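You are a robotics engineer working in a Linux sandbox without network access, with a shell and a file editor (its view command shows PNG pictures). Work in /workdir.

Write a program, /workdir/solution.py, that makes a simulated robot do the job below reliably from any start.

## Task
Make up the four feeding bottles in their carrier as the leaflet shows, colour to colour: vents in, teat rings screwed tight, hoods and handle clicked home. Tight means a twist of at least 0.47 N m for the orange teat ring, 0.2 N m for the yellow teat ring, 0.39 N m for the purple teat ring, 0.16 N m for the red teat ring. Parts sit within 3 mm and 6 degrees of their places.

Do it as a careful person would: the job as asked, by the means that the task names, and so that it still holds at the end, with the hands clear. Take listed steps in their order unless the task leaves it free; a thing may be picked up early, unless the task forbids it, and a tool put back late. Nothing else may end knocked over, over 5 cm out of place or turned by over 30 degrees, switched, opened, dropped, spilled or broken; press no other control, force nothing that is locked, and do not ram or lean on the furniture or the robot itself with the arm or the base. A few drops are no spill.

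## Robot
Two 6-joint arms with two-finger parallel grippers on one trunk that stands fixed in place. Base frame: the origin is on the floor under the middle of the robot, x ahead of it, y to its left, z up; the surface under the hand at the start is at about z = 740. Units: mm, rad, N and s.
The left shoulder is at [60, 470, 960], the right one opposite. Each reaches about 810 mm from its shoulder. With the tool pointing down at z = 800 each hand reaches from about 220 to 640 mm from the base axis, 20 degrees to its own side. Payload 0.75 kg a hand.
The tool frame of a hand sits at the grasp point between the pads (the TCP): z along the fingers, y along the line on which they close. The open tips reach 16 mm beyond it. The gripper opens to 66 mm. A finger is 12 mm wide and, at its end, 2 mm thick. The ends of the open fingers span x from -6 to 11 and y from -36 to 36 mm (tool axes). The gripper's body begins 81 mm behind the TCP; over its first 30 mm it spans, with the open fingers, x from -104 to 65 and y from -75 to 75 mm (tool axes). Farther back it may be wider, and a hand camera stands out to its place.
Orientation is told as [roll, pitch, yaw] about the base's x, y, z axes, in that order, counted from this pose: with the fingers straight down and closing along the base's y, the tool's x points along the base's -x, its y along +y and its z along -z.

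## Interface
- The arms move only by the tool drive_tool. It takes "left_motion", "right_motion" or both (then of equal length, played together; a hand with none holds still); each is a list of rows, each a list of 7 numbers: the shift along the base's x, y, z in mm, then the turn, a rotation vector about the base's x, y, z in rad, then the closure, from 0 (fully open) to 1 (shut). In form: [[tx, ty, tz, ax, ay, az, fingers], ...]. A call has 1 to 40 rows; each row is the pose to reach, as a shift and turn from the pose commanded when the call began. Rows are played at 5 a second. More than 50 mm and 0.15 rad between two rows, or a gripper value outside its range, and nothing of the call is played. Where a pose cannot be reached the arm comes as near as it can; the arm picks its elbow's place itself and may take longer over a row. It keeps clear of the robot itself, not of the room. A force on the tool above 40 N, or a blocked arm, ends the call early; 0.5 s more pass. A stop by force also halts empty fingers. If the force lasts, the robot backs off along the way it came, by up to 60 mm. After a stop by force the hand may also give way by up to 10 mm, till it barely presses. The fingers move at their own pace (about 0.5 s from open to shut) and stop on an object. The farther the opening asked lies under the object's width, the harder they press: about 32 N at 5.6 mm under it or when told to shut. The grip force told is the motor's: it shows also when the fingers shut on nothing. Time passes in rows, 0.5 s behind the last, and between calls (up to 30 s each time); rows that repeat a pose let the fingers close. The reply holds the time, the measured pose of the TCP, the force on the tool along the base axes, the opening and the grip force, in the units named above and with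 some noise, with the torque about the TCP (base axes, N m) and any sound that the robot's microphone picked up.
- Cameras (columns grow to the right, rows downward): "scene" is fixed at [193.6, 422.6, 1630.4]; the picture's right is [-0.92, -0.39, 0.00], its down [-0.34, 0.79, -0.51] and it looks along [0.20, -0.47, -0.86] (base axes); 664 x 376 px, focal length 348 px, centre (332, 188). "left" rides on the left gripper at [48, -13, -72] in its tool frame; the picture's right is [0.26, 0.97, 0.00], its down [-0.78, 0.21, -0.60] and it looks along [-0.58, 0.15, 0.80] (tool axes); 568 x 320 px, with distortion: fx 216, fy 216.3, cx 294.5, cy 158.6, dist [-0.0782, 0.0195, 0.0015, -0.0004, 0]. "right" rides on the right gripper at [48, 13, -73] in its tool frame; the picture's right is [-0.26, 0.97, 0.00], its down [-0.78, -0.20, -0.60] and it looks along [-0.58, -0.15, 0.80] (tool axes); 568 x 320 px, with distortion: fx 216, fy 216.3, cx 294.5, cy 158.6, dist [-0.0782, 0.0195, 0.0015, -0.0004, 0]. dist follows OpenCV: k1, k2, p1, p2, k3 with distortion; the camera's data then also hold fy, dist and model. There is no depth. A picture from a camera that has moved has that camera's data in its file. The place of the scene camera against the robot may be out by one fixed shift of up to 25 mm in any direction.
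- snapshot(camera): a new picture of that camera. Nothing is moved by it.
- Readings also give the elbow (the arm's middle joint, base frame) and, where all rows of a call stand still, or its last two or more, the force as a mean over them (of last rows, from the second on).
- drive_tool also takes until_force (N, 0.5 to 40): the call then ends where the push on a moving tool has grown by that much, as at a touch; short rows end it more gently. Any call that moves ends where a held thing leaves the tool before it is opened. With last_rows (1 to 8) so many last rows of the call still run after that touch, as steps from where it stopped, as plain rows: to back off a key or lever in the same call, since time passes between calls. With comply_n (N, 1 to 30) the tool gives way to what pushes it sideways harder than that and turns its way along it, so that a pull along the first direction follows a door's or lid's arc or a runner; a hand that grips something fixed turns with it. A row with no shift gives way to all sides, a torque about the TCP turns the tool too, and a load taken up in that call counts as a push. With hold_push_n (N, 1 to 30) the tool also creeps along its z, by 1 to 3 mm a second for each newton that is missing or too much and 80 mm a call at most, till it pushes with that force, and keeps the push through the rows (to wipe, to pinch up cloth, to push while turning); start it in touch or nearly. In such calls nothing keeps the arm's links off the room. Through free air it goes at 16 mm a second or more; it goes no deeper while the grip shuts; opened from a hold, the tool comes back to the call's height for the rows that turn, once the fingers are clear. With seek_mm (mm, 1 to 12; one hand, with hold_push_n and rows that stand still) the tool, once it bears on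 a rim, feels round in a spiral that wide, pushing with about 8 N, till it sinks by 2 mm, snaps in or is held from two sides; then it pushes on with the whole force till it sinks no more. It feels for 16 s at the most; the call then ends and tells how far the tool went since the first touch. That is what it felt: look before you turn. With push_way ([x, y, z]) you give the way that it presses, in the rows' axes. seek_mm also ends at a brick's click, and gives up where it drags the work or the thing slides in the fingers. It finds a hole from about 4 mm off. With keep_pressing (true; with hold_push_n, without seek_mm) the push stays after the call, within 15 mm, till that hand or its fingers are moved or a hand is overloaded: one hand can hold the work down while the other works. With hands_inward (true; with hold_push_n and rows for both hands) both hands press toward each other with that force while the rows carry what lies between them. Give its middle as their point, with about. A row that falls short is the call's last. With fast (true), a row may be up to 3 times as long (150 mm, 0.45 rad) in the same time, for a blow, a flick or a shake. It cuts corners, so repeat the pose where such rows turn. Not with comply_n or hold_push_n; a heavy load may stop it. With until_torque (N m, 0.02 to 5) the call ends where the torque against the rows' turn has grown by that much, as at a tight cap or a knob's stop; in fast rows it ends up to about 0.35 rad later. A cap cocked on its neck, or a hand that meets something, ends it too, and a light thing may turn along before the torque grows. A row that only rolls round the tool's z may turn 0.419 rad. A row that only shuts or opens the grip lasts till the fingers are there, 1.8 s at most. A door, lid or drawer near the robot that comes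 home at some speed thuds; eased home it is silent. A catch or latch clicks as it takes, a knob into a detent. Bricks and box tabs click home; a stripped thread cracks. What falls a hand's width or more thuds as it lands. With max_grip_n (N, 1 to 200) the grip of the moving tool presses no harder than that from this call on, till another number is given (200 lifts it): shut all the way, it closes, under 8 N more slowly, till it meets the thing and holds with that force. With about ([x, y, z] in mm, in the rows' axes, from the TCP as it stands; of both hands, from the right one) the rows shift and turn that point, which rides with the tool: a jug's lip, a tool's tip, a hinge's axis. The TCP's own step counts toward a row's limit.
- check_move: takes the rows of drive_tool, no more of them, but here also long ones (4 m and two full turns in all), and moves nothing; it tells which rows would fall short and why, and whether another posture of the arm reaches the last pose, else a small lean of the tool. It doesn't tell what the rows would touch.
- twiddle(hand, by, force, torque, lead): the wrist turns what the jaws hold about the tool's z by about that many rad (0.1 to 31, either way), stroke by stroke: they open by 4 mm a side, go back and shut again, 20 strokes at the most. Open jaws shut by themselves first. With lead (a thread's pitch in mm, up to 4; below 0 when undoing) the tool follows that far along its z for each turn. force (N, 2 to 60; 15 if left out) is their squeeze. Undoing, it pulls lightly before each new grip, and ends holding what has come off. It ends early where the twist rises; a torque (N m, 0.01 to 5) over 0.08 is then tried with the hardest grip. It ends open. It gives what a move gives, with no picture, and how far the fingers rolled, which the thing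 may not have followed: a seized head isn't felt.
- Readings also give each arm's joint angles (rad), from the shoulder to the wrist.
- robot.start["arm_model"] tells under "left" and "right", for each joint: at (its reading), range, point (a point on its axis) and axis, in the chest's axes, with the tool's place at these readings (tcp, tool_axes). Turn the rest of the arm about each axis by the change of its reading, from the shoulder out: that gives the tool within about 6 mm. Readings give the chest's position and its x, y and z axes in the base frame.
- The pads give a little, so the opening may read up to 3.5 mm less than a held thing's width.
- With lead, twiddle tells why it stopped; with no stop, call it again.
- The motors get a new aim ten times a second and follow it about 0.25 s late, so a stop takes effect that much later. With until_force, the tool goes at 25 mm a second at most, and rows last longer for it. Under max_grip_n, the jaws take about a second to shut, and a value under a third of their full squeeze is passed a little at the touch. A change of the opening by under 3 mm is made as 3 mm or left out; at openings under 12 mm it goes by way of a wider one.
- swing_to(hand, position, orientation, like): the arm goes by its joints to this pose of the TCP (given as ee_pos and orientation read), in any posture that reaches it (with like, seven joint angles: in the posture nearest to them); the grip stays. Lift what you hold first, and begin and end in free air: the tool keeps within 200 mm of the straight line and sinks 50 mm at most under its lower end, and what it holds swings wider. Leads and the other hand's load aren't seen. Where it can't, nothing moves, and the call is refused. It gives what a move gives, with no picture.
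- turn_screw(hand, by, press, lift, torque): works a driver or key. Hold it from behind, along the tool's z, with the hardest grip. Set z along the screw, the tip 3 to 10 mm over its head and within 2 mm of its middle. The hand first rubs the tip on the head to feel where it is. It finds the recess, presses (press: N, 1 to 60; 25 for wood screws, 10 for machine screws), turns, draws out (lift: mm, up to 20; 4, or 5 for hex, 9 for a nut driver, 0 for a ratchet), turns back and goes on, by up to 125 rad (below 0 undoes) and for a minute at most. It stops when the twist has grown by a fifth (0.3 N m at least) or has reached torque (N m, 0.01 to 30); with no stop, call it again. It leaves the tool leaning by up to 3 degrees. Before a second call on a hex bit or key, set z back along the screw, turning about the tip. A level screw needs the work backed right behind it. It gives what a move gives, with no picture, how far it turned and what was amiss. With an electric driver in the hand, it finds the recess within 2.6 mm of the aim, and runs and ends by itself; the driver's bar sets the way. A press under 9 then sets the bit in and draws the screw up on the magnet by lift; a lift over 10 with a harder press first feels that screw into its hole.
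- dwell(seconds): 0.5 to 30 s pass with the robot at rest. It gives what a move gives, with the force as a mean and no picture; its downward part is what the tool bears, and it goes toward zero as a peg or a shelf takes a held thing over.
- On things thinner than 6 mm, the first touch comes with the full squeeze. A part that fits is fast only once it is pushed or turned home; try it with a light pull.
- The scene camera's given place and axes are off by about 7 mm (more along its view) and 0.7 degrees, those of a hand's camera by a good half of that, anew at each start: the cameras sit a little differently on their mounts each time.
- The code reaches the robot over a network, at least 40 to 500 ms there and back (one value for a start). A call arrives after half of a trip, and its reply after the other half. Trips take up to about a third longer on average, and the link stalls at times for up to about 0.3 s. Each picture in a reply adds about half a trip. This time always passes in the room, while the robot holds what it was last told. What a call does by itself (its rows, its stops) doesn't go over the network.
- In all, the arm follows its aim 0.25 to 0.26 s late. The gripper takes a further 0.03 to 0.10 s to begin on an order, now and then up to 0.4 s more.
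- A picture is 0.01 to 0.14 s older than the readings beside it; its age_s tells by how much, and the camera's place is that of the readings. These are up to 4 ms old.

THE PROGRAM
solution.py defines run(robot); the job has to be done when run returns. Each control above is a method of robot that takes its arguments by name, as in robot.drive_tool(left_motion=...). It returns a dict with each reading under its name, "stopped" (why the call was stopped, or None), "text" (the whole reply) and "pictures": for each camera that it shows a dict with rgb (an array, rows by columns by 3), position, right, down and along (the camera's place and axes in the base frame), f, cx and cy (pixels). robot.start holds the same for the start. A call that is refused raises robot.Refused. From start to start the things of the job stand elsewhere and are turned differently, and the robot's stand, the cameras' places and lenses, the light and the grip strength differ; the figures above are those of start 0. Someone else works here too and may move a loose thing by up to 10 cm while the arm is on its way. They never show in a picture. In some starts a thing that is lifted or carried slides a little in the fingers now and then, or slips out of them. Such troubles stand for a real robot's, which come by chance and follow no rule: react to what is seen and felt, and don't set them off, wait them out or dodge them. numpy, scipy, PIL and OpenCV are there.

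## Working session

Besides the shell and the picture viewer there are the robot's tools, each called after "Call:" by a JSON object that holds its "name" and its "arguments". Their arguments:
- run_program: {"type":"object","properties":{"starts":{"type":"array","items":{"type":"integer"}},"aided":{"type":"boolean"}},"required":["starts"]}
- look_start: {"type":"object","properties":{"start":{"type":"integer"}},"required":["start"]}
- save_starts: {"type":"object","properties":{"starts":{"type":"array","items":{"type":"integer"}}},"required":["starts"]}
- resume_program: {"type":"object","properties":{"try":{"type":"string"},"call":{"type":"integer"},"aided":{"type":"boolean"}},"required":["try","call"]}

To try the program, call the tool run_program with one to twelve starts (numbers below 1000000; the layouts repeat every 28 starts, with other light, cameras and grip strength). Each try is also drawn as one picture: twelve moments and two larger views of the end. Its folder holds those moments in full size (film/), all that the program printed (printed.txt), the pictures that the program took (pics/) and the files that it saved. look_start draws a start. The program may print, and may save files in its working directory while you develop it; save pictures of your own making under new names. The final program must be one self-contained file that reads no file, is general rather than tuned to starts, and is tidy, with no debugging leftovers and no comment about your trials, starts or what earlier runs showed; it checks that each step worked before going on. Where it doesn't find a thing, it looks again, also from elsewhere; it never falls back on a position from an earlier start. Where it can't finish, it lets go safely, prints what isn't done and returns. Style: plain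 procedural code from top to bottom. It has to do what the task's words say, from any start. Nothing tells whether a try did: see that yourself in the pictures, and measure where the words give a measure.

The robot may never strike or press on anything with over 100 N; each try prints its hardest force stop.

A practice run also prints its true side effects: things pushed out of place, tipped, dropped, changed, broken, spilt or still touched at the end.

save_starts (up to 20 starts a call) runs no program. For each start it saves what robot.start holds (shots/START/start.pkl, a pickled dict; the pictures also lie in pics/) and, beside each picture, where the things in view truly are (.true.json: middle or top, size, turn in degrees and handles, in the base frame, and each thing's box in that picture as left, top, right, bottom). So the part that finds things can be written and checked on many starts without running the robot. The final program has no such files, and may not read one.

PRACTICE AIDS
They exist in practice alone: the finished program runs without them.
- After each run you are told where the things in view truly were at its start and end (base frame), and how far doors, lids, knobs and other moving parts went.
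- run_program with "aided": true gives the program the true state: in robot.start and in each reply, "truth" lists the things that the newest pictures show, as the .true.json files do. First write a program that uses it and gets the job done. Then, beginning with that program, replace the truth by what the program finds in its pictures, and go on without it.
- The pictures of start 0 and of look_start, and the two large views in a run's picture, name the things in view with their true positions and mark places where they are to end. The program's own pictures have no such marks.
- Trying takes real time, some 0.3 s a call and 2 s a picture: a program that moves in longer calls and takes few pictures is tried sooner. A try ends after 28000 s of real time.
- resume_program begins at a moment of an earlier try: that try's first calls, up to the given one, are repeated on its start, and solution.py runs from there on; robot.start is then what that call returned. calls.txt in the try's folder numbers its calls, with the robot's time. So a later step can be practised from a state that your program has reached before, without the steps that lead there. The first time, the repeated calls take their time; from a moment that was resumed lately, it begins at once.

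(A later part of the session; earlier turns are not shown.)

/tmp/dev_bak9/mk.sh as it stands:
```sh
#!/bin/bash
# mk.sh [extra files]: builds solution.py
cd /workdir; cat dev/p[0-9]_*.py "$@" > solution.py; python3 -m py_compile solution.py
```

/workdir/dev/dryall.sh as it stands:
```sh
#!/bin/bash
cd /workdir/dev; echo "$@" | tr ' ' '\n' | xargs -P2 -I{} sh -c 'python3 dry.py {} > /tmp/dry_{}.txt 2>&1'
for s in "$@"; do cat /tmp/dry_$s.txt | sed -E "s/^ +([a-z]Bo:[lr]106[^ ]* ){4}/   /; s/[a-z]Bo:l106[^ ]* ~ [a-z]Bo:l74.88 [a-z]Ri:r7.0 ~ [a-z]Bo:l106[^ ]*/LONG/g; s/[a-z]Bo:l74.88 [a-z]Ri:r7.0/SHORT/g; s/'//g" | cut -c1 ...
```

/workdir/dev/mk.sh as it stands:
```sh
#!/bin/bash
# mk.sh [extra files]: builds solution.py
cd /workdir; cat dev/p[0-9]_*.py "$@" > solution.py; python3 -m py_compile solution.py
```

```bash
cd /workdir/dev; ./mk.sh; (W=200 ./dryall.sh 18 21 24 26 15 16 > /tmp/dryall.txt 2>&1 &); cat p1_base.py p2_things.py
```

```text
"""Make up four feeding bottles in their carrier: bottles, vents, teat rings, hoods, handle.

The hand cameras fit the known shapes of the parts; one filter holds the poses of all parts together with the
errors of both arms. Lengths are in mm; in six-vectors (shift, turn) the turn is in hundredths of a radian.
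"""
import os
os.environ["OPENBLAS_NUM_THREADS"] = "1"
from itertools import product
import cv2
import numpy as np
from scipy.ndimage import map_coordinates
from scipy.sparse.csgraph import dijkstra
from scipy.spatial.transform import Rotation

HANDS = ('left', 'right')
OTHER = {'left': 'right', 'right': 'left'}
JOINTS = [0, 1, 3, 4, 5, 6]
CRAD = 0.01
TABLE, TRAY = 740.0, 744.0
OPEN = 66.0
UP = np.array([0.0, 0.0, 1.0])
DOWN_TOOL = np.diag([-1.0, 1.0, -1.0])

S = {}


# ---------------------------------------------------------------- poses

def rot(v):
    return cv2.Rodrigues(np.array(v, float))[0]


def rotvec(R):
    return Rotation.from_matrix(R).as_rotvec()


def plane_turn(a, i, j):
    R = np.zeros(np.shape(a) + (3, 3))
    R[..., i, i] = R[..., j, j] = np.cos(a)
    R[..., j, i] = np.sin(a)
    R[..., i, j] = -R[..., j, i]
    R[..., 3 - i - j, 3 - i - j] = 1
    return R


def rot_y(a):
    return plane_turn(a, 2, 0)


def rot_z(a):
    return plane_turn(a, 0, 1)


def frame(p=(0, 0, 0), R=np.eye(3)):
    T = np.zeros(np.broadcast_shapes(np.shape(p)[:-1], R.shape[:-2]) + (4, 4))
    T[..., :3, :3], T[..., :3, 3], T[..., 3, 3] = R, p, 1
    return T


def inverse(T):
    return frame(-T[:3, 3] @ T[:3, :3], T[:3, :3].T)


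def apply(T, X):
    return np.asarray(X, float) @ T[:3, :3].T + T[:3, 3]


def nudged(T, d):
    return frame(T[:3, 3] + d[:3], rot(d[3:] * CRAD) @ T[:3, :3])


def shifted(T, d):
    return frame(T[..., :3, 3] + d, T[..., :3, :3])


def twist(A, B):
    """The shift and turn that lead from pose A to pose B."""
    return np.r_[B[:3, 3] - A[:3, 3], rotvec(B[:3, :3] @ A[:3, :3].T) / CRAD]


def lever(r):
    """Carries a twist over to a point that lies r away."""
    M = np.eye(6)
    M[:3, 3:] = CRAD * np.array([[0, r[2], -r[1]], [-r[2], 0, r[0]], [r[1], -r[0], 0]])
    return M


def norm(v):
    return float(np.linalg.norm(v))


def unit(v):
    return np.asarray(v, float) / (norm(v) + 1e-12)


def heading(a):
    return np.array([np.cos(a), np.sin(a), 0.0])


def wrap(a):
    return (a + np.pi) % (2 * np.pi) - np.pi


def angle(a, b):
    return float(np.arccos(np.clip(unit(a) @ unit(b), -1, 1)))


def swing(a, b):
    """The smallest rotation that turns direction a into b."""
    axis = np.cross(a, b)
    return rot(unit(axis if norm(axis) > 1e-9 else np.cross(a, [0.6, 0.8, 0])) * angle(a, b))


def ramp(x, a, b):
    return np.clip((x - a) / (b - a), 0, 1)


# ---------------------------------------------------------------- arms

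# Errors of an arm: joint zeros, its foot, the camera's mount, and what is left over near the present posture.
ARM_SIGMA = np.array([2, 2, 3, 6, 4, 6, 5, 5, 5, 1, 1, 0.5, 3.5, 3, 4.5, 0.4, 0.4, 0.4, 0.6, 0.6, 0.6, 0.25, 0.25, 0.25])
ARM_STATE = {'left': slice(0, 24), 'right': slice(24, 48)}


def read_pose(reply, hand):
    return frame(reply[hand + '_ee_pos'], Rotation.from_euler('xyz', reply[hand + '_orientation']).as_matrix() @ DOWN_TOOL)


def picture_pose(picture):
    u, _, vt = np.linalg.svd(np.array([picture['right'], picture['down'], picture['along']], float).T)
    return frame(picture['position'], u @ vt)


def make_arm(start, hand):
    model = start['arm_model'][hand]
    point, at = np.array(model['point']), model['at']
    upper = point[3] - point[1]
    return dict(shoulder=point[1] + start['chest position'], sign=np.sign(model['axis'][0][2]),
                upper=norm(upper), fore=norm(point[5] - point[3]), tool=norm(model['tcp'] - point[5]),
                bend=angle(upper, UP) * np.sign(np.cross(UP, upper) @ model['axis'][1]) - at[1],
                limits=np.array(model['range'])[JOINTS], error=np.zeros(24), looked=None, closure=0.0, lag=np.zeros(6), mounted=0)


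def links(hand, q):
    """The elbow, the wrist and the tool's axes at joint angles q."""
    arm = S[hand]
    q = np.moveaxis(q, -1, 0)
    turn = rot_z(arm['sign'] * q[0])
    forearm = turn @ rot_y(q[1] + q[2])
    elbow = arm['shoulder'] + arm['upper'] * (turn @ rot_y(q[1] + arm['bend']))[..., 2]
    R = forearm @ rot_z(arm['sign'] * q[3]) @ rot_y(q[4]) @ rot_z(arm['sign'] * q[5])
    return elbow, elbow + arm['fore'] * forearm[..., 2], R


def forward(hand, q):
    """The tool's pose that the robot reads at joint angles q."""
    _, wrist, R = links(hand, q)
    return frame(wrist + S[hand]['tool'] * R[..., 2], R)


def backward(hand, T, side):
    """The joint angles for a pose as it is read, the wrist bent to the side that this sign tells; stretched if too far."""
    arm = S[hand]
    x, y, z = np.moveaxis(T[..., :3, 3] - arm['tool'] * T[..., :3, 2] - arm['shoulder'], -1, 0)
    u, f = arm['upper'], arm['fore']
    azimuth = np.arctan2(y, x)
    elbow = np.arccos(np.clip((x * x + y * y + z * z - u * u - f * f) / (2 * u * f), -1, 1))
    a = np.arctan2(np.hypot(x, y), z) - np.arctan2(f * np.sin(elbow), u + f * np.cos(elbow))
    M = rot_y(-a - elbow) @ rot_z(-azimuth) @ T[..., :3, :3]
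    side = np.copysign(1, side)
    return np.stack([arm['sign'] * azimuth, a - arm['bend'], elbow + arm['bend'],
                     arm['sign'] * np.arctan2(side * M[..., 1, 2], side * M[..., 0, 2]),
                     side * np.arccos(np.clip(M[..., 2, 2], -1, 1)),
                     arm['sign'] * np.arctan2(side * M[..., 2, 1], -side * M[..., 2, 0])], -1)


def foot_error(hand, error):
    shoulder = frame(S[hand]['shoulder'])
    return nudged(shoulder, error[6:12]) @ inverse(shoulder)


def true_tool(hand, q, error=None):
    error = S[hand]['error'] if error is None else error
    return foot_error(hand, error) @ forward(hand, q + error[:6] * CRAD) @ nudged(np.eye(4), error[18:])


def true_camera(hand, q, error=None):
    error = S[hand]['error'] if error is None else error
    return true_tool(hand, q, error) @ nudged(S[hand]['mount'], error[12:18])


def joints_for(hand, T, side):
    """The joint readings at which the tool truly has pose T."""
    error = S[hand]['error']
    plain = inverse(foot_error(hand, error)) @ T @ inverse(nudged(np.eye(4), error[18:]))
    return backward(hand, plain, side) - error[:6] * CRAD


def tool(hand):
    return true_tool(hand, S[hand]['q'])


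def take_readings(reply):
    S['reply'] = reply
    for hand in HANDS:
        S[hand]['q'] = backward(hand, read_pose(reply, hand), reply[hand + '_joint angles'][JOINTS[4]])
        S[hand]['opening'] = reply[hand + '_opening']
    return reply


# ---------------------------------------------------------------- the things

COLOURS = ('red', 'orange', 'yellow', 'purple')
SHADES = COLOURS + ('blue', 'white', 'green', 'clear')
SOCKETS = {'yellow': (45, 45), 'orange': (-45, 45), 'purple': (-45, -45), 'red': (45, -45)}
ROW = (-99, -33, 33, 99)
ROWS = {'bottle': 50.5, 'ring': -62.0, 'hood': 22.0}
VENT_SEAT = frame((0, 0, 41.5))
RING_SEAT = frame((0, 0, 99))
HOOD_SEAT = frame((0, 0, 14))
HANDLE_SEAT = frame((0, 0, 11), rot_z(np.pi / 2))
PEGS = {'left': [(-55, y) for y in ROW], 'right': [(82, 0)]}


def socket_seat(colour):
    return frame((*SOCKETS[colour], 6))


def piece(profile, shades, sharp=None, place=None):
    """A body of revolution: (radius, height) corners, a shade for each side, and the corners that give clean edges."""
    profile = np.array(profile, float)
    shades = [shades] * (len(profile) - 1) if isinstance(shades, str) else shades
    return dict(profile=profile, shades=np.array([SHADES.index(s) for s in shades]),
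                sharp=range(len(profile)) if sharp is None else sharp, place=np.eye(4) if place is None else place)


def shape(kind, colour):
    if kind == 'socket':
        return [piece([(29.5, 5), (29.7, 30), (31.4, 36), (27.3, 36), (25.8, 30), (25.6, 5)], colour, [2, 3])]
    if kind == 'carrier':
        sockets = [dict(shape('socket', c)[0], place=frame((*xy, 0))) for c, xy in SOCKETS.items()]
        return sockets + [piece([(10, 4), (10, 36), (5.5, 36), (5.5, 10)], 'white', [])]
    if kind == 'bottle':
        return [piece([(0, 0), (25, 0), (25, 60.5), (24.6, 82.2), (18, 97), (18, 112), (0, 112)],
                      ['clear', 'clear', colour, 'clear', 'clear', 'clear'], [2, 3])]
    if kind == 'vent':
        return [piece([(0, 0), (4.6, 0), (4.65, 58.5), (13.45, 63.6), (13.5, 70.6), (17.45, 70.6), (17.7, 74.5), (0, 74.5)], 'blue')]
    if kind == 'ring':
        return [piece([(0, 0), (24.15, 0), (23.8, 12.2), (20.8, 12.4), (20.6, 18.4), (19.9, 19.2), (15, 21.5)], colour, [1, 2, 4, 5]),
                piece([(16, 20), (15, 32), (7, 41), (7, 54), (0, 57)], 'clear', [])]
    if kind == 'hood':
        return [piece([(0, 0), (22.95, 0), (22.8, 20), (22.4, 25.6), (19.6, 38.4), (17.7, 42.7), (14.2, 46), (7.8, 47.7), (0, 48.1)], colour)]
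    if kind == 'tray':
        return [piece([(8.5, 0), (8.5, 36), (0, 36)], 'green', [], frame((*xy, 0))) for xy in PEGS[colour]]
    rod = [(0, -37), (3.6, -35.9), (5.7, -31.8), (5.7, 31.8), (3.6, 35.9), (0, 37)]
    bar = [piece(rod, 'blue', place=frame((x, 0, 187 + z), swing(UP, (0, 1, 0)))) for x, z in product((-2.3, 2.3), repeat=2)]
    return bar + [piece([(0, 0), (5, 0), (5, 25), (10, 25), (10, 33), (7.2, 40), (7.2, 180)], 'white', [5, 6])]


def cylinder(r, a, b):
    """A row of: middle, axis, radius, half length, rounding."""
    a, b = (np.array(p if np.ndim(p) else (0, 0, p), float) for p in (a, b))
    return np.r_[(a + b) / 2, unit(b - a), r, norm(b - a) / 2, 0]


def bulk(kind, colour):
    """The room that a thing takes up."""
    if kind == 'carrier':
        parts = [(31.5, (*xy, 0), (*xy, 36)) for xy in SOCKETS.values()] + [(10, 0, 36), (105, 0, 5)]
    elif kind == 'tray':
        corners = [(108, 138, 6), (-108, 138, 6), (-108, -138, 6), (108, -138, 6)]
        parts = [(9, (*xy, 0), (*xy, 36)) for xy in PEGS[colour]] + [(4, corners[k - 1], corners[k]) for k in range(4)]
    else:
        parts = {'bottle': [(25, 0, 85), (22.5, 85, 92), (19.5, 92, 112)], 'vent': [(5, 0, 60), (14, 60, 71), (18, 71, 74.5)],
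                 'ring': [(23.8, 0, 14), (21, 14, 22), (16, 22, 36), (8, 36, 57)], 'hood': [(23, 0, 30), (21, 30, 42), (16, 42, 48)],
                 'handle': [(7.5, 0, 181), (10, 25, 36), (8.5, (0, -36, 187), (0, 36, 187))]}[kind]
    return np.array([cylinder(*part) for part in parts])


def standing(xy, yaw=0.0):
    """How unsure the pose of a thing that stands on something is."""
    return np.array([xy, xy, 0.3, 0.3, 0.3, yaw])


def add_thing(kind, colour, pose, sigma):
    n = len(S['P'])
    free = [k for k in range(48, n + 1, 6) if all(t['state'].start != k for t in S['things'])][0]
    S['P'] = np.pad(S['P'], (0, 6 * (free == n)))
    thing = dict(kind=kind, colour=colour, state=slice(free, free + 6), pieces=shape(kind, colour), bulk=bulk(kind, colour),
                 name=colour + ' ' + kind if colour else kind, support=0.0, shown=False, lost=False, home=False, misses=0,
                 turned=0.0, resisted=False)
    S['things'].append(thing)
    put(thing, None, pose, sigma)
    return thing


def drop_thing(thing):
    S['things'] = [t for t in S['things'] if t is not thing]


def things(kind, colour=None):
    return [t for t in S['things'] if t['kind'] == kind and colour in (None, t['colour'])]


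def the(kind, colour=None):
    return next(iter(things(kind, colour)), None)


def among(thing, some):
    return any(thing is t for t in some)


def riders(on):
    return [t for t in S['things'] if t['on'] is on or (on in HANDS and t['on'] == on)]


def family(thing):
    return [thing] + [t for rider in riders(thing) for t in family(rider)]


def part_on(thing, kind):
    return next((t for t in riders(thing) if t['kind'] == kind), None)


def vented(bottle):
    vent = part_on(bottle, 'vent')
    return vent is not None and (vent['home'] or part_on(bottle, 'ring') is not None)


def root_of(thing):
    return root_of(thing['on']) if isinstance(thing['on'], dict) else thing


def held_by(hand):
    return next(iter(riders(hand)), None)


def base_pose(on):
    return np.eye(4) if on is None else tool(on) if on in HANDS else where(on)


def where(thing):
    return base_pose(thing['on']) @ thing['pose']


def floor_under(X):
    """The height of the table or the tray under points."""
    on_tray = [(np.abs(apply(inverse(where(tray)), X)[..., :2]) < (112, 142)).all(-1) for tray in things('tray')]
    return np.where(np.any(on_tray, 0), TRAY, TABLE) if on_tray else TRAY


def put(thing, on, pose, sigma):
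    """From now on the thing is at this pose and rides on a hand, on another thing or on nothing."""
    thing['on'], thing['pose'] = on, inverse(base_pose(on)) @ pose
    S['P'][thing['state'], :] = 0
    S['P'][:, thing['state']] = 0
    loosen(thing, sigma)


def loosen(thing, sigma):
    """Adds doubt about a thing's pose; sigma is told along the axes of what it rides on, and a held thing turns about the grip."""
    M = lever(thing['pose'][:3, 3] * (thing['on'] in HANDS))
    S['P'][thing['state'], thing['state']] += M @ np.diag(np.square(sigma)) @ M.T


def lose(thing):
    """A thing that has fallen is kept out of sight, far under its last place, till it is found again."""
    for part in riders(thing) if part_on(thing, 'ring') is None else ():
        lose(part)
    put(thing, None, frame((*where(thing)[:2, 3], 0)), standing(30))
    thing.update(lost=True, home=False, turned=0.0, resisted=False)


def arm_jacobian(pose_of, hand, q):
    error = S[hand]['error']
    T = pose_of(hand, q, error)
    J = np.zeros((6, len(S['P'])))
    for k, step in enumerate(np.eye(24) * 1e-3):
        D = pose_of(hand, q, error + step)
        W = D[:3, :3] @ T[:3, :3].T
        J[:, ARM_STATE[hand].start + k] = np.r_[D[:3, 3] - T[:3, 3], np.array([W[2, 1], W[0, 2], W[1, 0]]) / CRAD] / 1e-3
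    return J


def thing_jacobian(thing):
    on = thing['on']
    base = base_pose(on)
    if on is None:
        J = np.zeros((6, len(S['P'])))
    else:
        J = arm_jacobian(true_tool, on, S[on]['q']) if on in HANDS else thing_jacobian(on)
        J = lever(base[:3, :3] @ thing['pose'][:3, 3]) @ J
    J[:, thing['state']] = np.kron(np.eye(2), base[:3, :3])
    return J


def save_state():
    return {h: S[h]['error'].copy() for h in HANDS}, [t['pose'] for t in S['things']]


def set_state(saved, change):
    for hand in HANDS:
        S[hand]['error'] = saved[0][hand] + change[ARM_STATE[hand]]
    for thing, pose in zip(S['things'], saved[1]):
        thing['pose'] = nudged(pose, change[thing['state']])
```

```bash
cd /workdir/dev; cat p3_vision.py
```

```text
# ---------------------------------------------------------------- pictures

STRIDE = 2
WOOD = np.array([0.6, 0.482, 0.348])
# Outline of the open finger nearer to the camera and of the farther one: (x, distance from the pad, z) in tool axes.
FINGER_LINES = ([(14.04, 14.27, -12), (8.41, 1.98, 16.33), (8.41, 0.31, 16.33), (-1.56, 0.31, 16.33), (-18.35, 4.9, -30)],
                [(13.94, 13.41, -12), (8.35, 0.86, 16.17), (8.35, -0.77, 16.17), (-1.46, -0.77, 16.17), (-18.53, 4.14, -30)])
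FINGER_HULL = np.array([(8.6, 2, 16.4), (8.6, 0, 16.4), (-1.8, 0, 16.4), (-1.8, 2, 16.4), (14, 14, -12), (14, 0, -12),
                        (20, 21, -28), (23, 5, -45), (24, 27, -45), (-24, 5, -45), (-24, 27, -45), (22, 30, -62), (-24, 30, -62)])


def project(view, Y):
    """Pixels of points that are given in the camera's axes."""
    k1, k2, p1, p2 = view['dist'][:4]
    z = np.maximum(Y[..., 2], 1.0)
    x, y = Y[..., 0] / z, Y[..., 1] / z
    r2 = np.minimum(x * x + y * y, 4.0)
    g = 1 + k1 * r2 + k2 * r2 * r2
    return np.stack([view['f'] * (x * g + 2 * p1 * x * y + p2 * (r2 + 2 * x * x)) + view['cx'],
                     view['fy'] * (y * g + p1 * (r2 + 2 * y * y) + 2 * p2 * x * y) + view['cy']], -1)


def rays(view, uv):
    k1, k2, p1, p2 = view['dist'][:4]
    x = xd = (uv[..., 0] - view['cx']) / view['f']
    y = yd = (uv[..., 1] - view['cy']) / view['fy']
    for _ in range(7):
        r2 = x * x + y * y
        g = 1 + k1 * r2 + k2 * r2 * r2
        x, y = (xd - 2 * p1 * x * y - p2 * (r2 + 2 * x * x)) / g, (yd - p1 * (r2 + 2 * y * y) - 2 * p2 * x * y) / g
    d = np.stack([x, y, np.ones_like(x)], -1)
    return d / np.linalg.norm(d, axis=-1, keepdims=True)


def camera(view):
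    return true_camera(view['hand'], view['q'])


def pixels(view, X):
    return project(view, apply(inverse(camera(view)), X))


def on_level(view, uv, z):
    C = camera(view)
    d = C[:3, :3] @ rays(view, np.asarray(uv, float))
    return C[:3, 3] + d * (z - C[2, 3]) / min(d[2], -0.05)


def balanced(hand, rgb):
    """The picture with colour cast and brightness set by the wooden top."""
    image = rgb.astype(np.float32) / 255
    h, s, v = cv2.split(cv2.cvtColor(cv2.GaussianBlur(image, (0, 0), 1.0), cv2.COLOR_RGB2HSV))
    wood = image[(h > 24) & (h < 42) & (s > 0.25) & (s < 0.56) & (v > 0.2)]
    if len(wood) > 8000 or 'gain' not in S[hand]:
        tone = np.median(wood / wood[:, :1], 0) * np.median(wood[:, 0]) if len(wood) else WOOD
        S[hand]['gain'] = (WOOD / tone).astype(np.float32)
    return image * S[hand]['gain']


def shade_maps(image):
    """For each shade, how well each pixel shows it; and the black pixels, which belong to the robot."""
    h, s, v = cv2.split(cv2.cvtColor(cv2.GaussianBlur(image, (0, 0), 0.6), cv2.COLOR_RGB2HSV))
    h = (h + 40) % 360 - 40
    maps = [ramp(h, -25, -15) * ramp(h, 17, 11) * ramp(s, 0.25, 0.4),
            ramp(h, 11, 17) * ramp(h, 40, 34) * ramp(s + 0.018 * (32 - np.minimum(h, 32)), 0.5, 0.6),
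            ramp(h, 39, 45) * ramp(h, 80, 68) * ramp(s, 0.32, 0.48),
            ramp(h, 222, 238) * ramp(h, 315, 295) * ramp(s, 0.17, 0.3),
            ramp(h, 186, 194) * ramp(h, 222, 214) * ramp(s + 0.2 * ramp(v, 0.65, 0.9), 0.4, 0.55),
            ramp(s, 0.2, 0.12) * ramp(v, 0.3, 0.4),
            ramp(h, 110, 130) * ramp(h, 195, 182) * ramp(s, 0.12, 0.2)]
    return np.array(maps, np.float32) * ramp(v, 0.1, 0.16), (v < 0.12) | ((v < 0.25) & (s < 0.22))


def finger_mask(view):
    mask = np.zeros(view['image'].shape[:2], np.uint8)
    to_camera = inverse(nudged(S[view['hand']]['mount'], S[view['hand']]['error'][12:18]))
    for side in (-1, 1):
        Y = apply(to_camera, (FINGER_HULL + (0, view['opening'] / 2, 0)) * (1, side, 1))
        hull = cv2.convexHull((Y[:, :2] / np.maximum(Y[:, 2:], 4)).astype(np.float32))[:, 0]
        rim = np.concatenate([np.linspace(a, b, 24) for a, b in zip(hull, np.roll(hull, -1, 0))])
        cv2.fillPoly(mask, [np.int32(np.round(project(view, np.c_[rim, np.ones(len(rim))] * 100)))], 1)
    return cv2.dilate(mask, np.ones((3, 3), np.uint8)) > 0


def shrink(image):
    return cv2.blur(image.astype(np.float32), (3, 3))[::STRIDE, ::STRIDE]


def make_view(hand, picture):
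    arm = S[hand]
    view = {key: picture[key] for key in ('f', 'fy', 'cx', 'cy', 'dist')}
    arm['q'] = backward(hand, picture_pose(picture) @ inverse(arm['mount']), arm['q'][4])
    view.update(hand=hand, q=arm['q'], opening=arm['opening'], image=balanced(hand, picture['rgb']))
    view['maps'], black = shade_maps(view['image'])
    view['hidden'] = (black | finger_mask(view)).astype(np.float32)
    view['small'] = np.array([shrink(m) for m in view['maps']])
    view['open'] = (shrink(view['hidden']) < 0.3).astype(np.float32)
    if 'rays' not in arm:
        rows, columns = np.mgrid[:black.shape[0]:STRIDE, :black.shape[1]:STRIDE]
        arm['rays'] = rays(view, np.dstack([columns, rows]).astype(float))
    return view


# ---------------------------------------------------------------- what a picture should show

def bodies_of(some):
    return [(thing, part, where(thing) @ part['place']) for thing in some if where(thing)[2, 3] > TABLE / 2 for part in thing['pieces']]


def cast(bodies, origin, directions):
    """For each ray: the distance to the first body that it meets, the shade there, and that body's number."""
    depth = np.full(len(directions), 1e9)
    shade, owner = np.full((2, len(directions)), -1)
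    for number, (_, part, T) in enumerate(bodies):
        profile = part['profile']
        low, high = profile[:, 1].min(), profile[:, 1].max()
        w = apply(T, (0, 0, (low + high) / 2)) - origin
        along = directions @ w
        near = np.nonzero((w @ w - along * np.abs(along)) < profile[:, 0].max() ** 2 + (high - low) ** 2 / 4 + 1)[0]
        if not len(near):
            continue
        o, d = (origin - T[:3, 3]) @ T[:3, :3], directions[near] @ T[:3, :3]
        r0, z0 = profile[:-1, :1], profile[:-1, 1:]
        dr, dz = np.diff(profile, axis=0).T[:, :, None]
        dz = np.where(np.abs(dz) < 0.02, 0.02, dz)
        slope = dr / dz
        radius = r0 + slope * (o[2] - z0)
        a = d[:, 0] ** 2 + d[:, 1] ** 2 - (slope * d[:, 2]) ** 2 + 1e-12
        b = o[0] * d[:, 0] + o[1] * d[:, 1] - radius * slope * d[:, 2]
        square = b * b - a * (o[0] ** 2 + o[1] ** 2 - radius ** 2)
        t = (np.array([-1, 1])[:, None, None] * np.sqrt(np.maximum(square, 0)) - b) / a
        share = (o[2] + t * d[:, 2] - z0) / dz
        t = np.where((square > 0) & (share >= 0) & (share <= 1) & (t > 0), t, 1e9).min(0)
        first = t.min(0) < depth[near]
        depth[near[first]] = t.min(0)[first]
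        shade[near[first]] = part['shades'][t.argmin(0)[first]]
        owner[near[first]] = number
    return depth, shade, owner


def outline_points(part, eye, focal):
    """Points and tangents along the corners and the flanks of a piece, as seen from eye in the piece's axes."""
    profile = part['profile']
    scale = focal / norm(eye - (0, 0, profile[:, 1].mean())) / 3.0
    distance, azimuth = np.hypot(eye[0], eye[1]) + 1e-9, np.arctan2(eye[1], eye[0])
    points, tangents = [np.zeros((0, 3))], [np.zeros((0, 3))]
    for r, z in profile[list(part['sharp'])]:
        if r > 1:
            n = int(np.clip(2 * np.pi * r * scale, 12, 90))
            a = azimuth + (np.arange(n) + 0.5) * 2 * np.pi / n
            points.append(np.c_[r * np.cos(a), r * np.sin(a), np.full(n, z)])
            tangents.append(np.c_[-np.sin(a), np.cos(a), np.zeros(n)])
    for k in range(len(profile) - 1):
        (r, z), (dr, dz) = profile[k], profile[k + 1] - profile[k]
        if k in part['sharp'] and k + 1 in part['sharp'] and abs(dz) > 0.1:
            cosine = (r + dr / dz * (eye[2] - z)) / distance
            if abs(cosine) < 1:
                n = int(max(1, np.hypot(dr, dz) * scale * distance / norm(eye)))
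                for side in (-1, 1):
                    out = heading(azimuth + side * np.arccos(cosine))
                    points.append(out * r + UP * z + (np.arange(n)[:, None] + 0.5) / n * (out * dr + UP * dz))
                    tangents.append(np.tile(unit(out * dr + UP * dz), (n, 1)))
    return np.concatenate(points), np.concatenate(tangents)


def sample(image, uv, outside=0.0):
    return map_coordinates(image, [uv[..., 1], uv[..., 0]], order=1, cval=outside)


def expected_edges(view, wanted):
    """For each wanted thing: the points of its outline that should be seen, with outward normals and inner shades."""
    C = camera(view)
    to_camera = inverse(C)
    bodies = bodies_of(S['things'])
    found = []
    for number, (thing, part, T) in enumerate(bodies):
        if not among(thing, wanted):
            continue
        points, tangents = outline_points(part, apply(inverse(T), C[:3, 3]), view['f'])
        Y = apply(to_camera @ T, points)
        uv = project(view, Y)
        along = project(view, apply(to_camera @ T, points + 0.01 * tangents)) - uv
        normal = along[:, ::-1] * (1, -1) / (np.linalg.norm(along, axis=1, keepdims=True) + 1e-12)
        keep = (Y[:, 2] > 0.4 * np.linalg.norm(Y, axis=1)) & (sample(view['hidden'], uv, 1.0) < 0.5)
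        found.append(np.c_[apply(part['place'], points), uv, normal, np.linalg.norm(Y, axis=1), np.full(len(Y), number)][keep])
    found = np.concatenate(found + [np.zeros((0, 9))])
    points, uv, normal, distance, number = found[:, :3], found[:, 3:5], found[:, 5:7], found[:, 7], found[:, 8].astype(int)
    probes = np.concatenate([uv + step * normal for step in (0.15, -0.15, 1.8, -1.8)])
    depth, shade, owner = (a.reshape(4, -1) for a in cast(bodies, C[:3, 3], rays(view, probes) @ C[:3, :3].T))
    own = (owner[:2] == number) & (shade[:2] < SHADES.index('green')) & (np.abs(depth[:2] - distance) < 6)
    keep = (own[0] != own[1]) & (shade[0] != shade[1]) & (shade[0] == shade[2]) & (shade[1] == shade[3])
    keep &= depth[:2].min(0) > distance - 6
    normal = np.where(own[0][:, None], -normal, normal)
    inner = np.where(own[0], shade[0], shade[1])
    edges = []
    for thing in wanted:
        mine = keep & np.isin(number, [k for k, body in enumerate(bodies) if body[0] is thing])
        if mine.sum() >= 4:
            edges.append((thing, points[mine], normal[mine], inner[mine]))
    return edges


def find_edges(view, uv, normal, inner, reach):
    """Searches along the normals for the pixel where the inner shade ends; also tells which were found and open to view."""
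    steps = np.arange(-reach - 3, reach + 3.01, 0.5)
    line = uv[:, None] + steps[None, :, None] * normal[:, None]
    colour = np.stack([sample(view['image'][..., k], line) for k in range(3)], -1)
    shade = map_coordinates(view['maps'], [np.repeat(inner[:, None], len(steps), 1), line[..., 1], line[..., 0]], order=1)
    hidden = sample(view['hidden'], line, 1.0)
    k, row = np.arange(6, len(steps) - 6), np.arange(len(uv))
    step = colour[:, k - 1] - colour[:, k + 1]
    score = np.linalg.norm(step - 0.6 * step.mean(-1, keepdims=True), axis=-1) * np.exp(-0.5 * (steps[k] / reach) ** 2)
    score *= np.maximum(shade[:, k - 3] + shade[:, k - 4] - shade[:, k + 3] - shade[:, k + 5], 0) / 2
    best = k[score.argmax(1)]
    inside, outside = colour[row, best - 3], colour[row, best + 3]
    axis = inside - outside - 0.6 * (inside - outside).mean(-1, keepdims=True)
    share = np.stack([((colour[row, best + j] - outside) * axis).sum(-1) for j in range(-3, 4)], 1)
    share = np.clip(share / (((inside - outside) * axis).sum(-1, keepdims=True) + 1e-9), 0, 1)
    offset = steps[best] - 1.75 + 0.5 * share.sum(1)
    free = np.max([hidden[row, best + j] for j in (-4, 0, 4, 6)], 0) < 0.3
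    free &= (inner != SHADES.index('white')) | (shade.min(1) < 0.5)
    return uv + offset[:, None] * normal, free & (score.max(1) > 0.008), free


def match_mask(view, mask, shade, reach, ignore=None):
    """Slides a predicted patch over the picture. Gives the best overlap, its shift in pixels and the share in view."""
    pad = int(reach / STRIDE) + 1
    rim = 3
    hull = np.zeros((np.ptp(rows) + 2 * rim + 1, np.ptp(columns) + 2 * rim + 1), np.uint8)
    inside = np.zeros(hull.shape, np.float32)
    inside[rows - rows.min() + rim, columns - columns.min() + rim] = 1
    cv2.fillConvexPoly(hull, cv2.convexHull(np.argwhere(inside)[:, ::-1].astype(np.int32)), 1)
    around = cv2.dilate(hull, cv2.getStructuringElement(cv2.MORPH_ELLIPSE, (2 * rim + 1,) * 2)) - inside
    if ignore is not None:
        around *= 1 - np.pad(ignore, rim)[rows.min():rows.max() + 2 * rim + 1, columns.min():columns.max() + 2 * rim + 1]
    window = np.s_[rows.min():rows.max() + 2 * (rim + pad) + 1, columns.min():columns.max() + 2 * (rim + pad) + 1]
    visible = np.pad(view['open'], rim + pad)[window]
    shown = np.pad(view['small'][shade], rim + pad)[window] * visible
    hit, spill, area = (cv2.matchTemplate(a, b.astype(np.float32), cv2.TM_CCORR)
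                        for a, b in ((shown, inside), (shown, around), (visible, inside)))
    score = hit / (area + spill + 0.05 * len(rows) + 2)
    away = np.hypot(*np.mgrid[-pad:pad + 1, -pad:pad + 1]) / pad
    row, column = np.unravel_index((score - 0.05 * away ** 2).argmax(), score.shape)
    return score[row, column], np.array([column - pad, row - pad]) * float(STRIDE), area[row, column] / len(rows)


# ---------------------------------------------------------------- the filter

def normal_rows(view, C, X, normal, origin):
    """How far points move along their normals in the picture for a twist of their thing about origin."""
    Y = apply(inverse(C), X)
    uv = project(view, Y)
    slope = np.stack([((project(view, Y + step) - uv) * normal).sum(1) / 0.01 for step in np.eye(3) * 0.01], 1) @ C[:3, :3].T
    return uv, np.c_[slope, np.cross(X - origin, slope) * CRAD]


def relative_jacobian(thing, C, camera_jacobian):
    return thing_jacobian(thing) - lever(where(thing)[:3, 3] - C[:3, 3]) @ camera_jacobian


def correct(view, sights, saved, change, spread, floor):
    """One robust step of the filter. A sight is (thing, points in its axes, normals, pixels where they were found)."""
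    P = S['P']
    floor = np.diag(np.square([floor] * 3 + [2 * floor] * 3))
    camera_jacobian = arm_jacobian(true_camera, view['hand'], view['q'])
    links = [relative_jacobian(sight[0], camera(view), camera_jacobian) for sight in sights]
    for width in (3 * spread, 1.5 * spread, spread):
        C = camera(view)
        H, g = np.zeros(P.shape), np.zeros(len(P))
        for (thing, points, normal, found), link in zip(sights, links):
            T = where(thing)
            uv, J = normal_rows(view, C, apply(T, points), normal, T[:3, 3])
            residual = ((uv - found) * normal).sum(1)
            weight = 1 / (spread ** 2 + residual ** 2 * (spread / width) ** 2)
            information = J.T @ (J * weight[:, None])
            cap = np.linalg.inv(np.eye(6) + information @ floor)
            H += link.T @ cap @ information @ link
            g += link.T @ cap @ J.T @ (weight * residual)
        posterior = np.linalg.solve(np.eye(len(P)) + P @ H, P)
        change = posterior @ (H @ change - g)
        set_state(saved, change)
    return change, (posterior + posterior.T) / 2


def render(view, bodies):
    """On the small grid: the points that the rays meet, the shades there and the numbers of the bodies."""
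    C, grid = camera(view), S[view['hand']]['rays']
    directions = grid.reshape(-1, 3) @ C[:3, :3].T
    depth, shades, owner = cast(bodies, C[:3, 3], directions)
    return (C[:3, 3] + directions * depth[:, None]).reshape(grid.shape), shades.reshape(grid.shape[:2]), owner.reshape(grid.shape[:2])


def coarse_sights(view, wanted):
    """Finds each patch of colour near where it is expected; marks the things that should be in plain view."""
    C = camera(view)
    bodies = bodies_of(S['things'])
    points, shades, owner = render(view, bodies)
    camera_jacobian = arm_jacobian(true_camera, view['hand'], view['q'])
    sights = []
    own = [np.array([body[0] is thing for body in bodies] + [False])[owner] for thing in wanted]
    for (thing, mine), shade in product(zip(wanted, own), range(SHADES.index('white'))):
        mask = mine & (shades == shade)
        area = view['open'][mask].sum()
        if area < 12:
            continue
        X = points[mask].mean(0)
        uv, J = normal_rows(view, C, np.array([X, X]), np.eye(2), where(thing)[:3, 3])
        J = J @ relative_jacobian(thing, C, camera_jacobian)
        reach = np.clip(3 * np.sqrt(np.linalg.eigvalsh(J @ S['P'] @ J.T).max()), 6, 90)
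        others = cv2.dilate(((shades == shade) & ~mine).astype(np.uint8), np.ones((3, 3), np.uint8))
        score, shift, share = match_mask(view, mask, shade, reach, others)
        if score > 0.35 and share > 0.3:
            sights.append((thing, apply(inverse(where(thing)), [X, X]), np.eye(2), uv + shift))
        central = angle(X - C[:3, 3], C[:3, 2]) < 0.85 and sample(1 - view['hidden'], uv[:1])[0] > 0.5
        central &= thing['on'] is not None or unit(X - C[:3, 3])[2] < -0.3 and mask[1:-1, 1:-1].sum() == mask.sum()
        thing['shown'] |= central and area > max(30, 0.5 * mask.sum())
    return sights


def forget_posture(hand):
    """What was learnt about the arm's error near its last posture fades as the arm moves."""
    arm = S[hand]
    kept = 0.0 if arm['looked'] is None else 0.97 * np.exp(-norm(arm['q'] - arm['looked']) / 0.6)
    local = slice(ARM_STATE[hand].start + 18, ARM_STATE[hand].stop)
    arm['error'][18:] *= kept
    S['P'][local, :] *= kept
    S['P'][:, local] *= kept
    S['P'][local, local] += np.diag(ARM_SIGMA[18:] ** 2) * (1 - kept ** 2)
    arm['looked'] = arm['q']


def absorb(view, wanted):
    """Fits things to a picture. A thing's support is then the share of its open outline that was found."""
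    for thing in wanted:
        thing['support'], thing['shown'] = 0.0, False
    saved, change, posterior = save_state(), np.zeros(len(S['P'])), S['P']
    coarse = coarse_sights(view, wanted)
    if not coarse:
        return
    change, _ = correct(view, coarse, saved, change, 3.0, 1.0)
    wanted = [t for t in wanted if any(sight[0] is t for sight in coarse) or t['kind'] == 'handle' and t['on'] in HANDS]
    for reach in (7, 4, 3, 2):
        if reach in (7, 3):
            edges = expected_edges(view, wanted)
        sights = []
        for thing, points, normal, inner in edges:
            uv = pixels(view, apply(where(thing), points))
            found, good, free = find_edges(view, uv, normal, inner, reach)
            close = good & (np.linalg.norm(found - uv, axis=1) < 1.0)
            thing['support'] = close.sum() / (free.sum() + 3)
            if good.sum() >= 4 and (reach > 3 or thing['support'] > 0.3):
                sights.append((thing, points[good], normal[good], found[good]))
        change, posterior = correct(view, sights, saved, change, 0.3 * reach, 0.25)
    S['P'] = posterior


def calibrate_mount(view):
    """Finds where the camera truly sits on the hand from the outline of the open fingers, which are dark and without colour."""
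    arm = S[view['hand']]
    points, tangents = [], []
    for side in (-1, 1):
        line = np.array(FINGER_LINES[0 if side * arm['mount'][1, 3] > 0 else 1]) + (0, view['opening'] / 2, 0)
        line = line * (1, side, 1)
        for k, shares in ((0, np.linspace(0, 0.9, 14)), (2, np.linspace(0.25, 0.75, 4)), (3, np.linspace(0.08, 1, 16))):
            points.append(line[k] + shares[:, None] * (line[k + 1] - line[k]))
            tangents.append(np.tile(-side * unit(line[k + 1] - line[k]), (len(shares), 1)))
    points, tangents = np.concatenate(points), np.concatenate(tangents)
    image = cv2.GaussianBlur(view['image'], (0, 0), 0.6)
    bright = image.max(-1)
    behind = cv2.GaussianBlur(np.maximum(ramp(bright - image.min(-1), 0.05, 0.15), ramp(bright, 0.35, 0.65)), (0, 0), 1.5)
    state = slice(ARM_STATE[view['hand']].start + 12, ARM_STATE[view['hand']].start + 18)
    P, before, change = S['P'], save_state(), np.zeros(len(S['P']))
    to_camera = inverse(arm['mount'])
    along = project(view, apply(to_camera, points + 0.01 * tangents)) - project(view, apply(to_camera, points))
    normal = along[:, ::-1] * (1, -1) / np.linalg.norm(along, axis=1, keepdims=True)
    shifts = np.mgrid[-12:13, -12:13, -15:16:1.5].reshape(3, -1).T
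    uv = project(view, apply(to_camera, points - shifts[:, None]))
    change[state][:3] = shifts[(sample(behind, uv + 3 * normal) - sample(behind, uv - 3 * normal)).sum(1).argmax()] - arm['error'][12:15]
    for reach in (4, 3, 2, 2):
        set_state(before, change)
        C = nudged(arm['mount'], arm['error'][12:18])
        uv, slope = normal_rows(view, C, points, normal, C[:3, 3])
        steps = np.arange(-reach - 3, reach + 3.01, 0.5)
        line = sample(bright, uv[:, None] + steps[None, :, None] * normal[:, None])
        k, row = np.arange(6, len(steps) - 6), np.arange(len(uv))
        best = k[((line[:, k + 1] - line[:, k - 1]) * np.exp(-0.5 * (steps[k] / reach) ** 2)).argmax(1)]
        dark, light = line[row, best - 4], line[row, best + 5]
        share = np.stack([(light - line[row, best + j]) / (light - dark + 1e-6) for j in range(-4, 6)], 1)
        offset = steps[best] - 2.25 + 0.5 * np.clip(share, 0, 1).sum(1)
        weight = (light - dark > 0.1) / (0.1 * reach ** 2 + offset ** 2)
        J = np.zeros((len(uv), len(P)))
        J[:, state] = -slope
        H = J.T @ (J * weight[:, None])
        posterior = np.linalg.solve(np.eye(len(P)) + P @ H, P)
        change = posterior @ (H @ change + J.T @ (weight * offset))
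    good = np.mean((light - dark > 0.1) & (np.abs(offset) < 0.7)) > 0.65 and norm(change[state][3:]) < 1.4
    set_state(before, change * good)
    S['P'] = (posterior + posterior.T) / 2 if good else P
    return good
```

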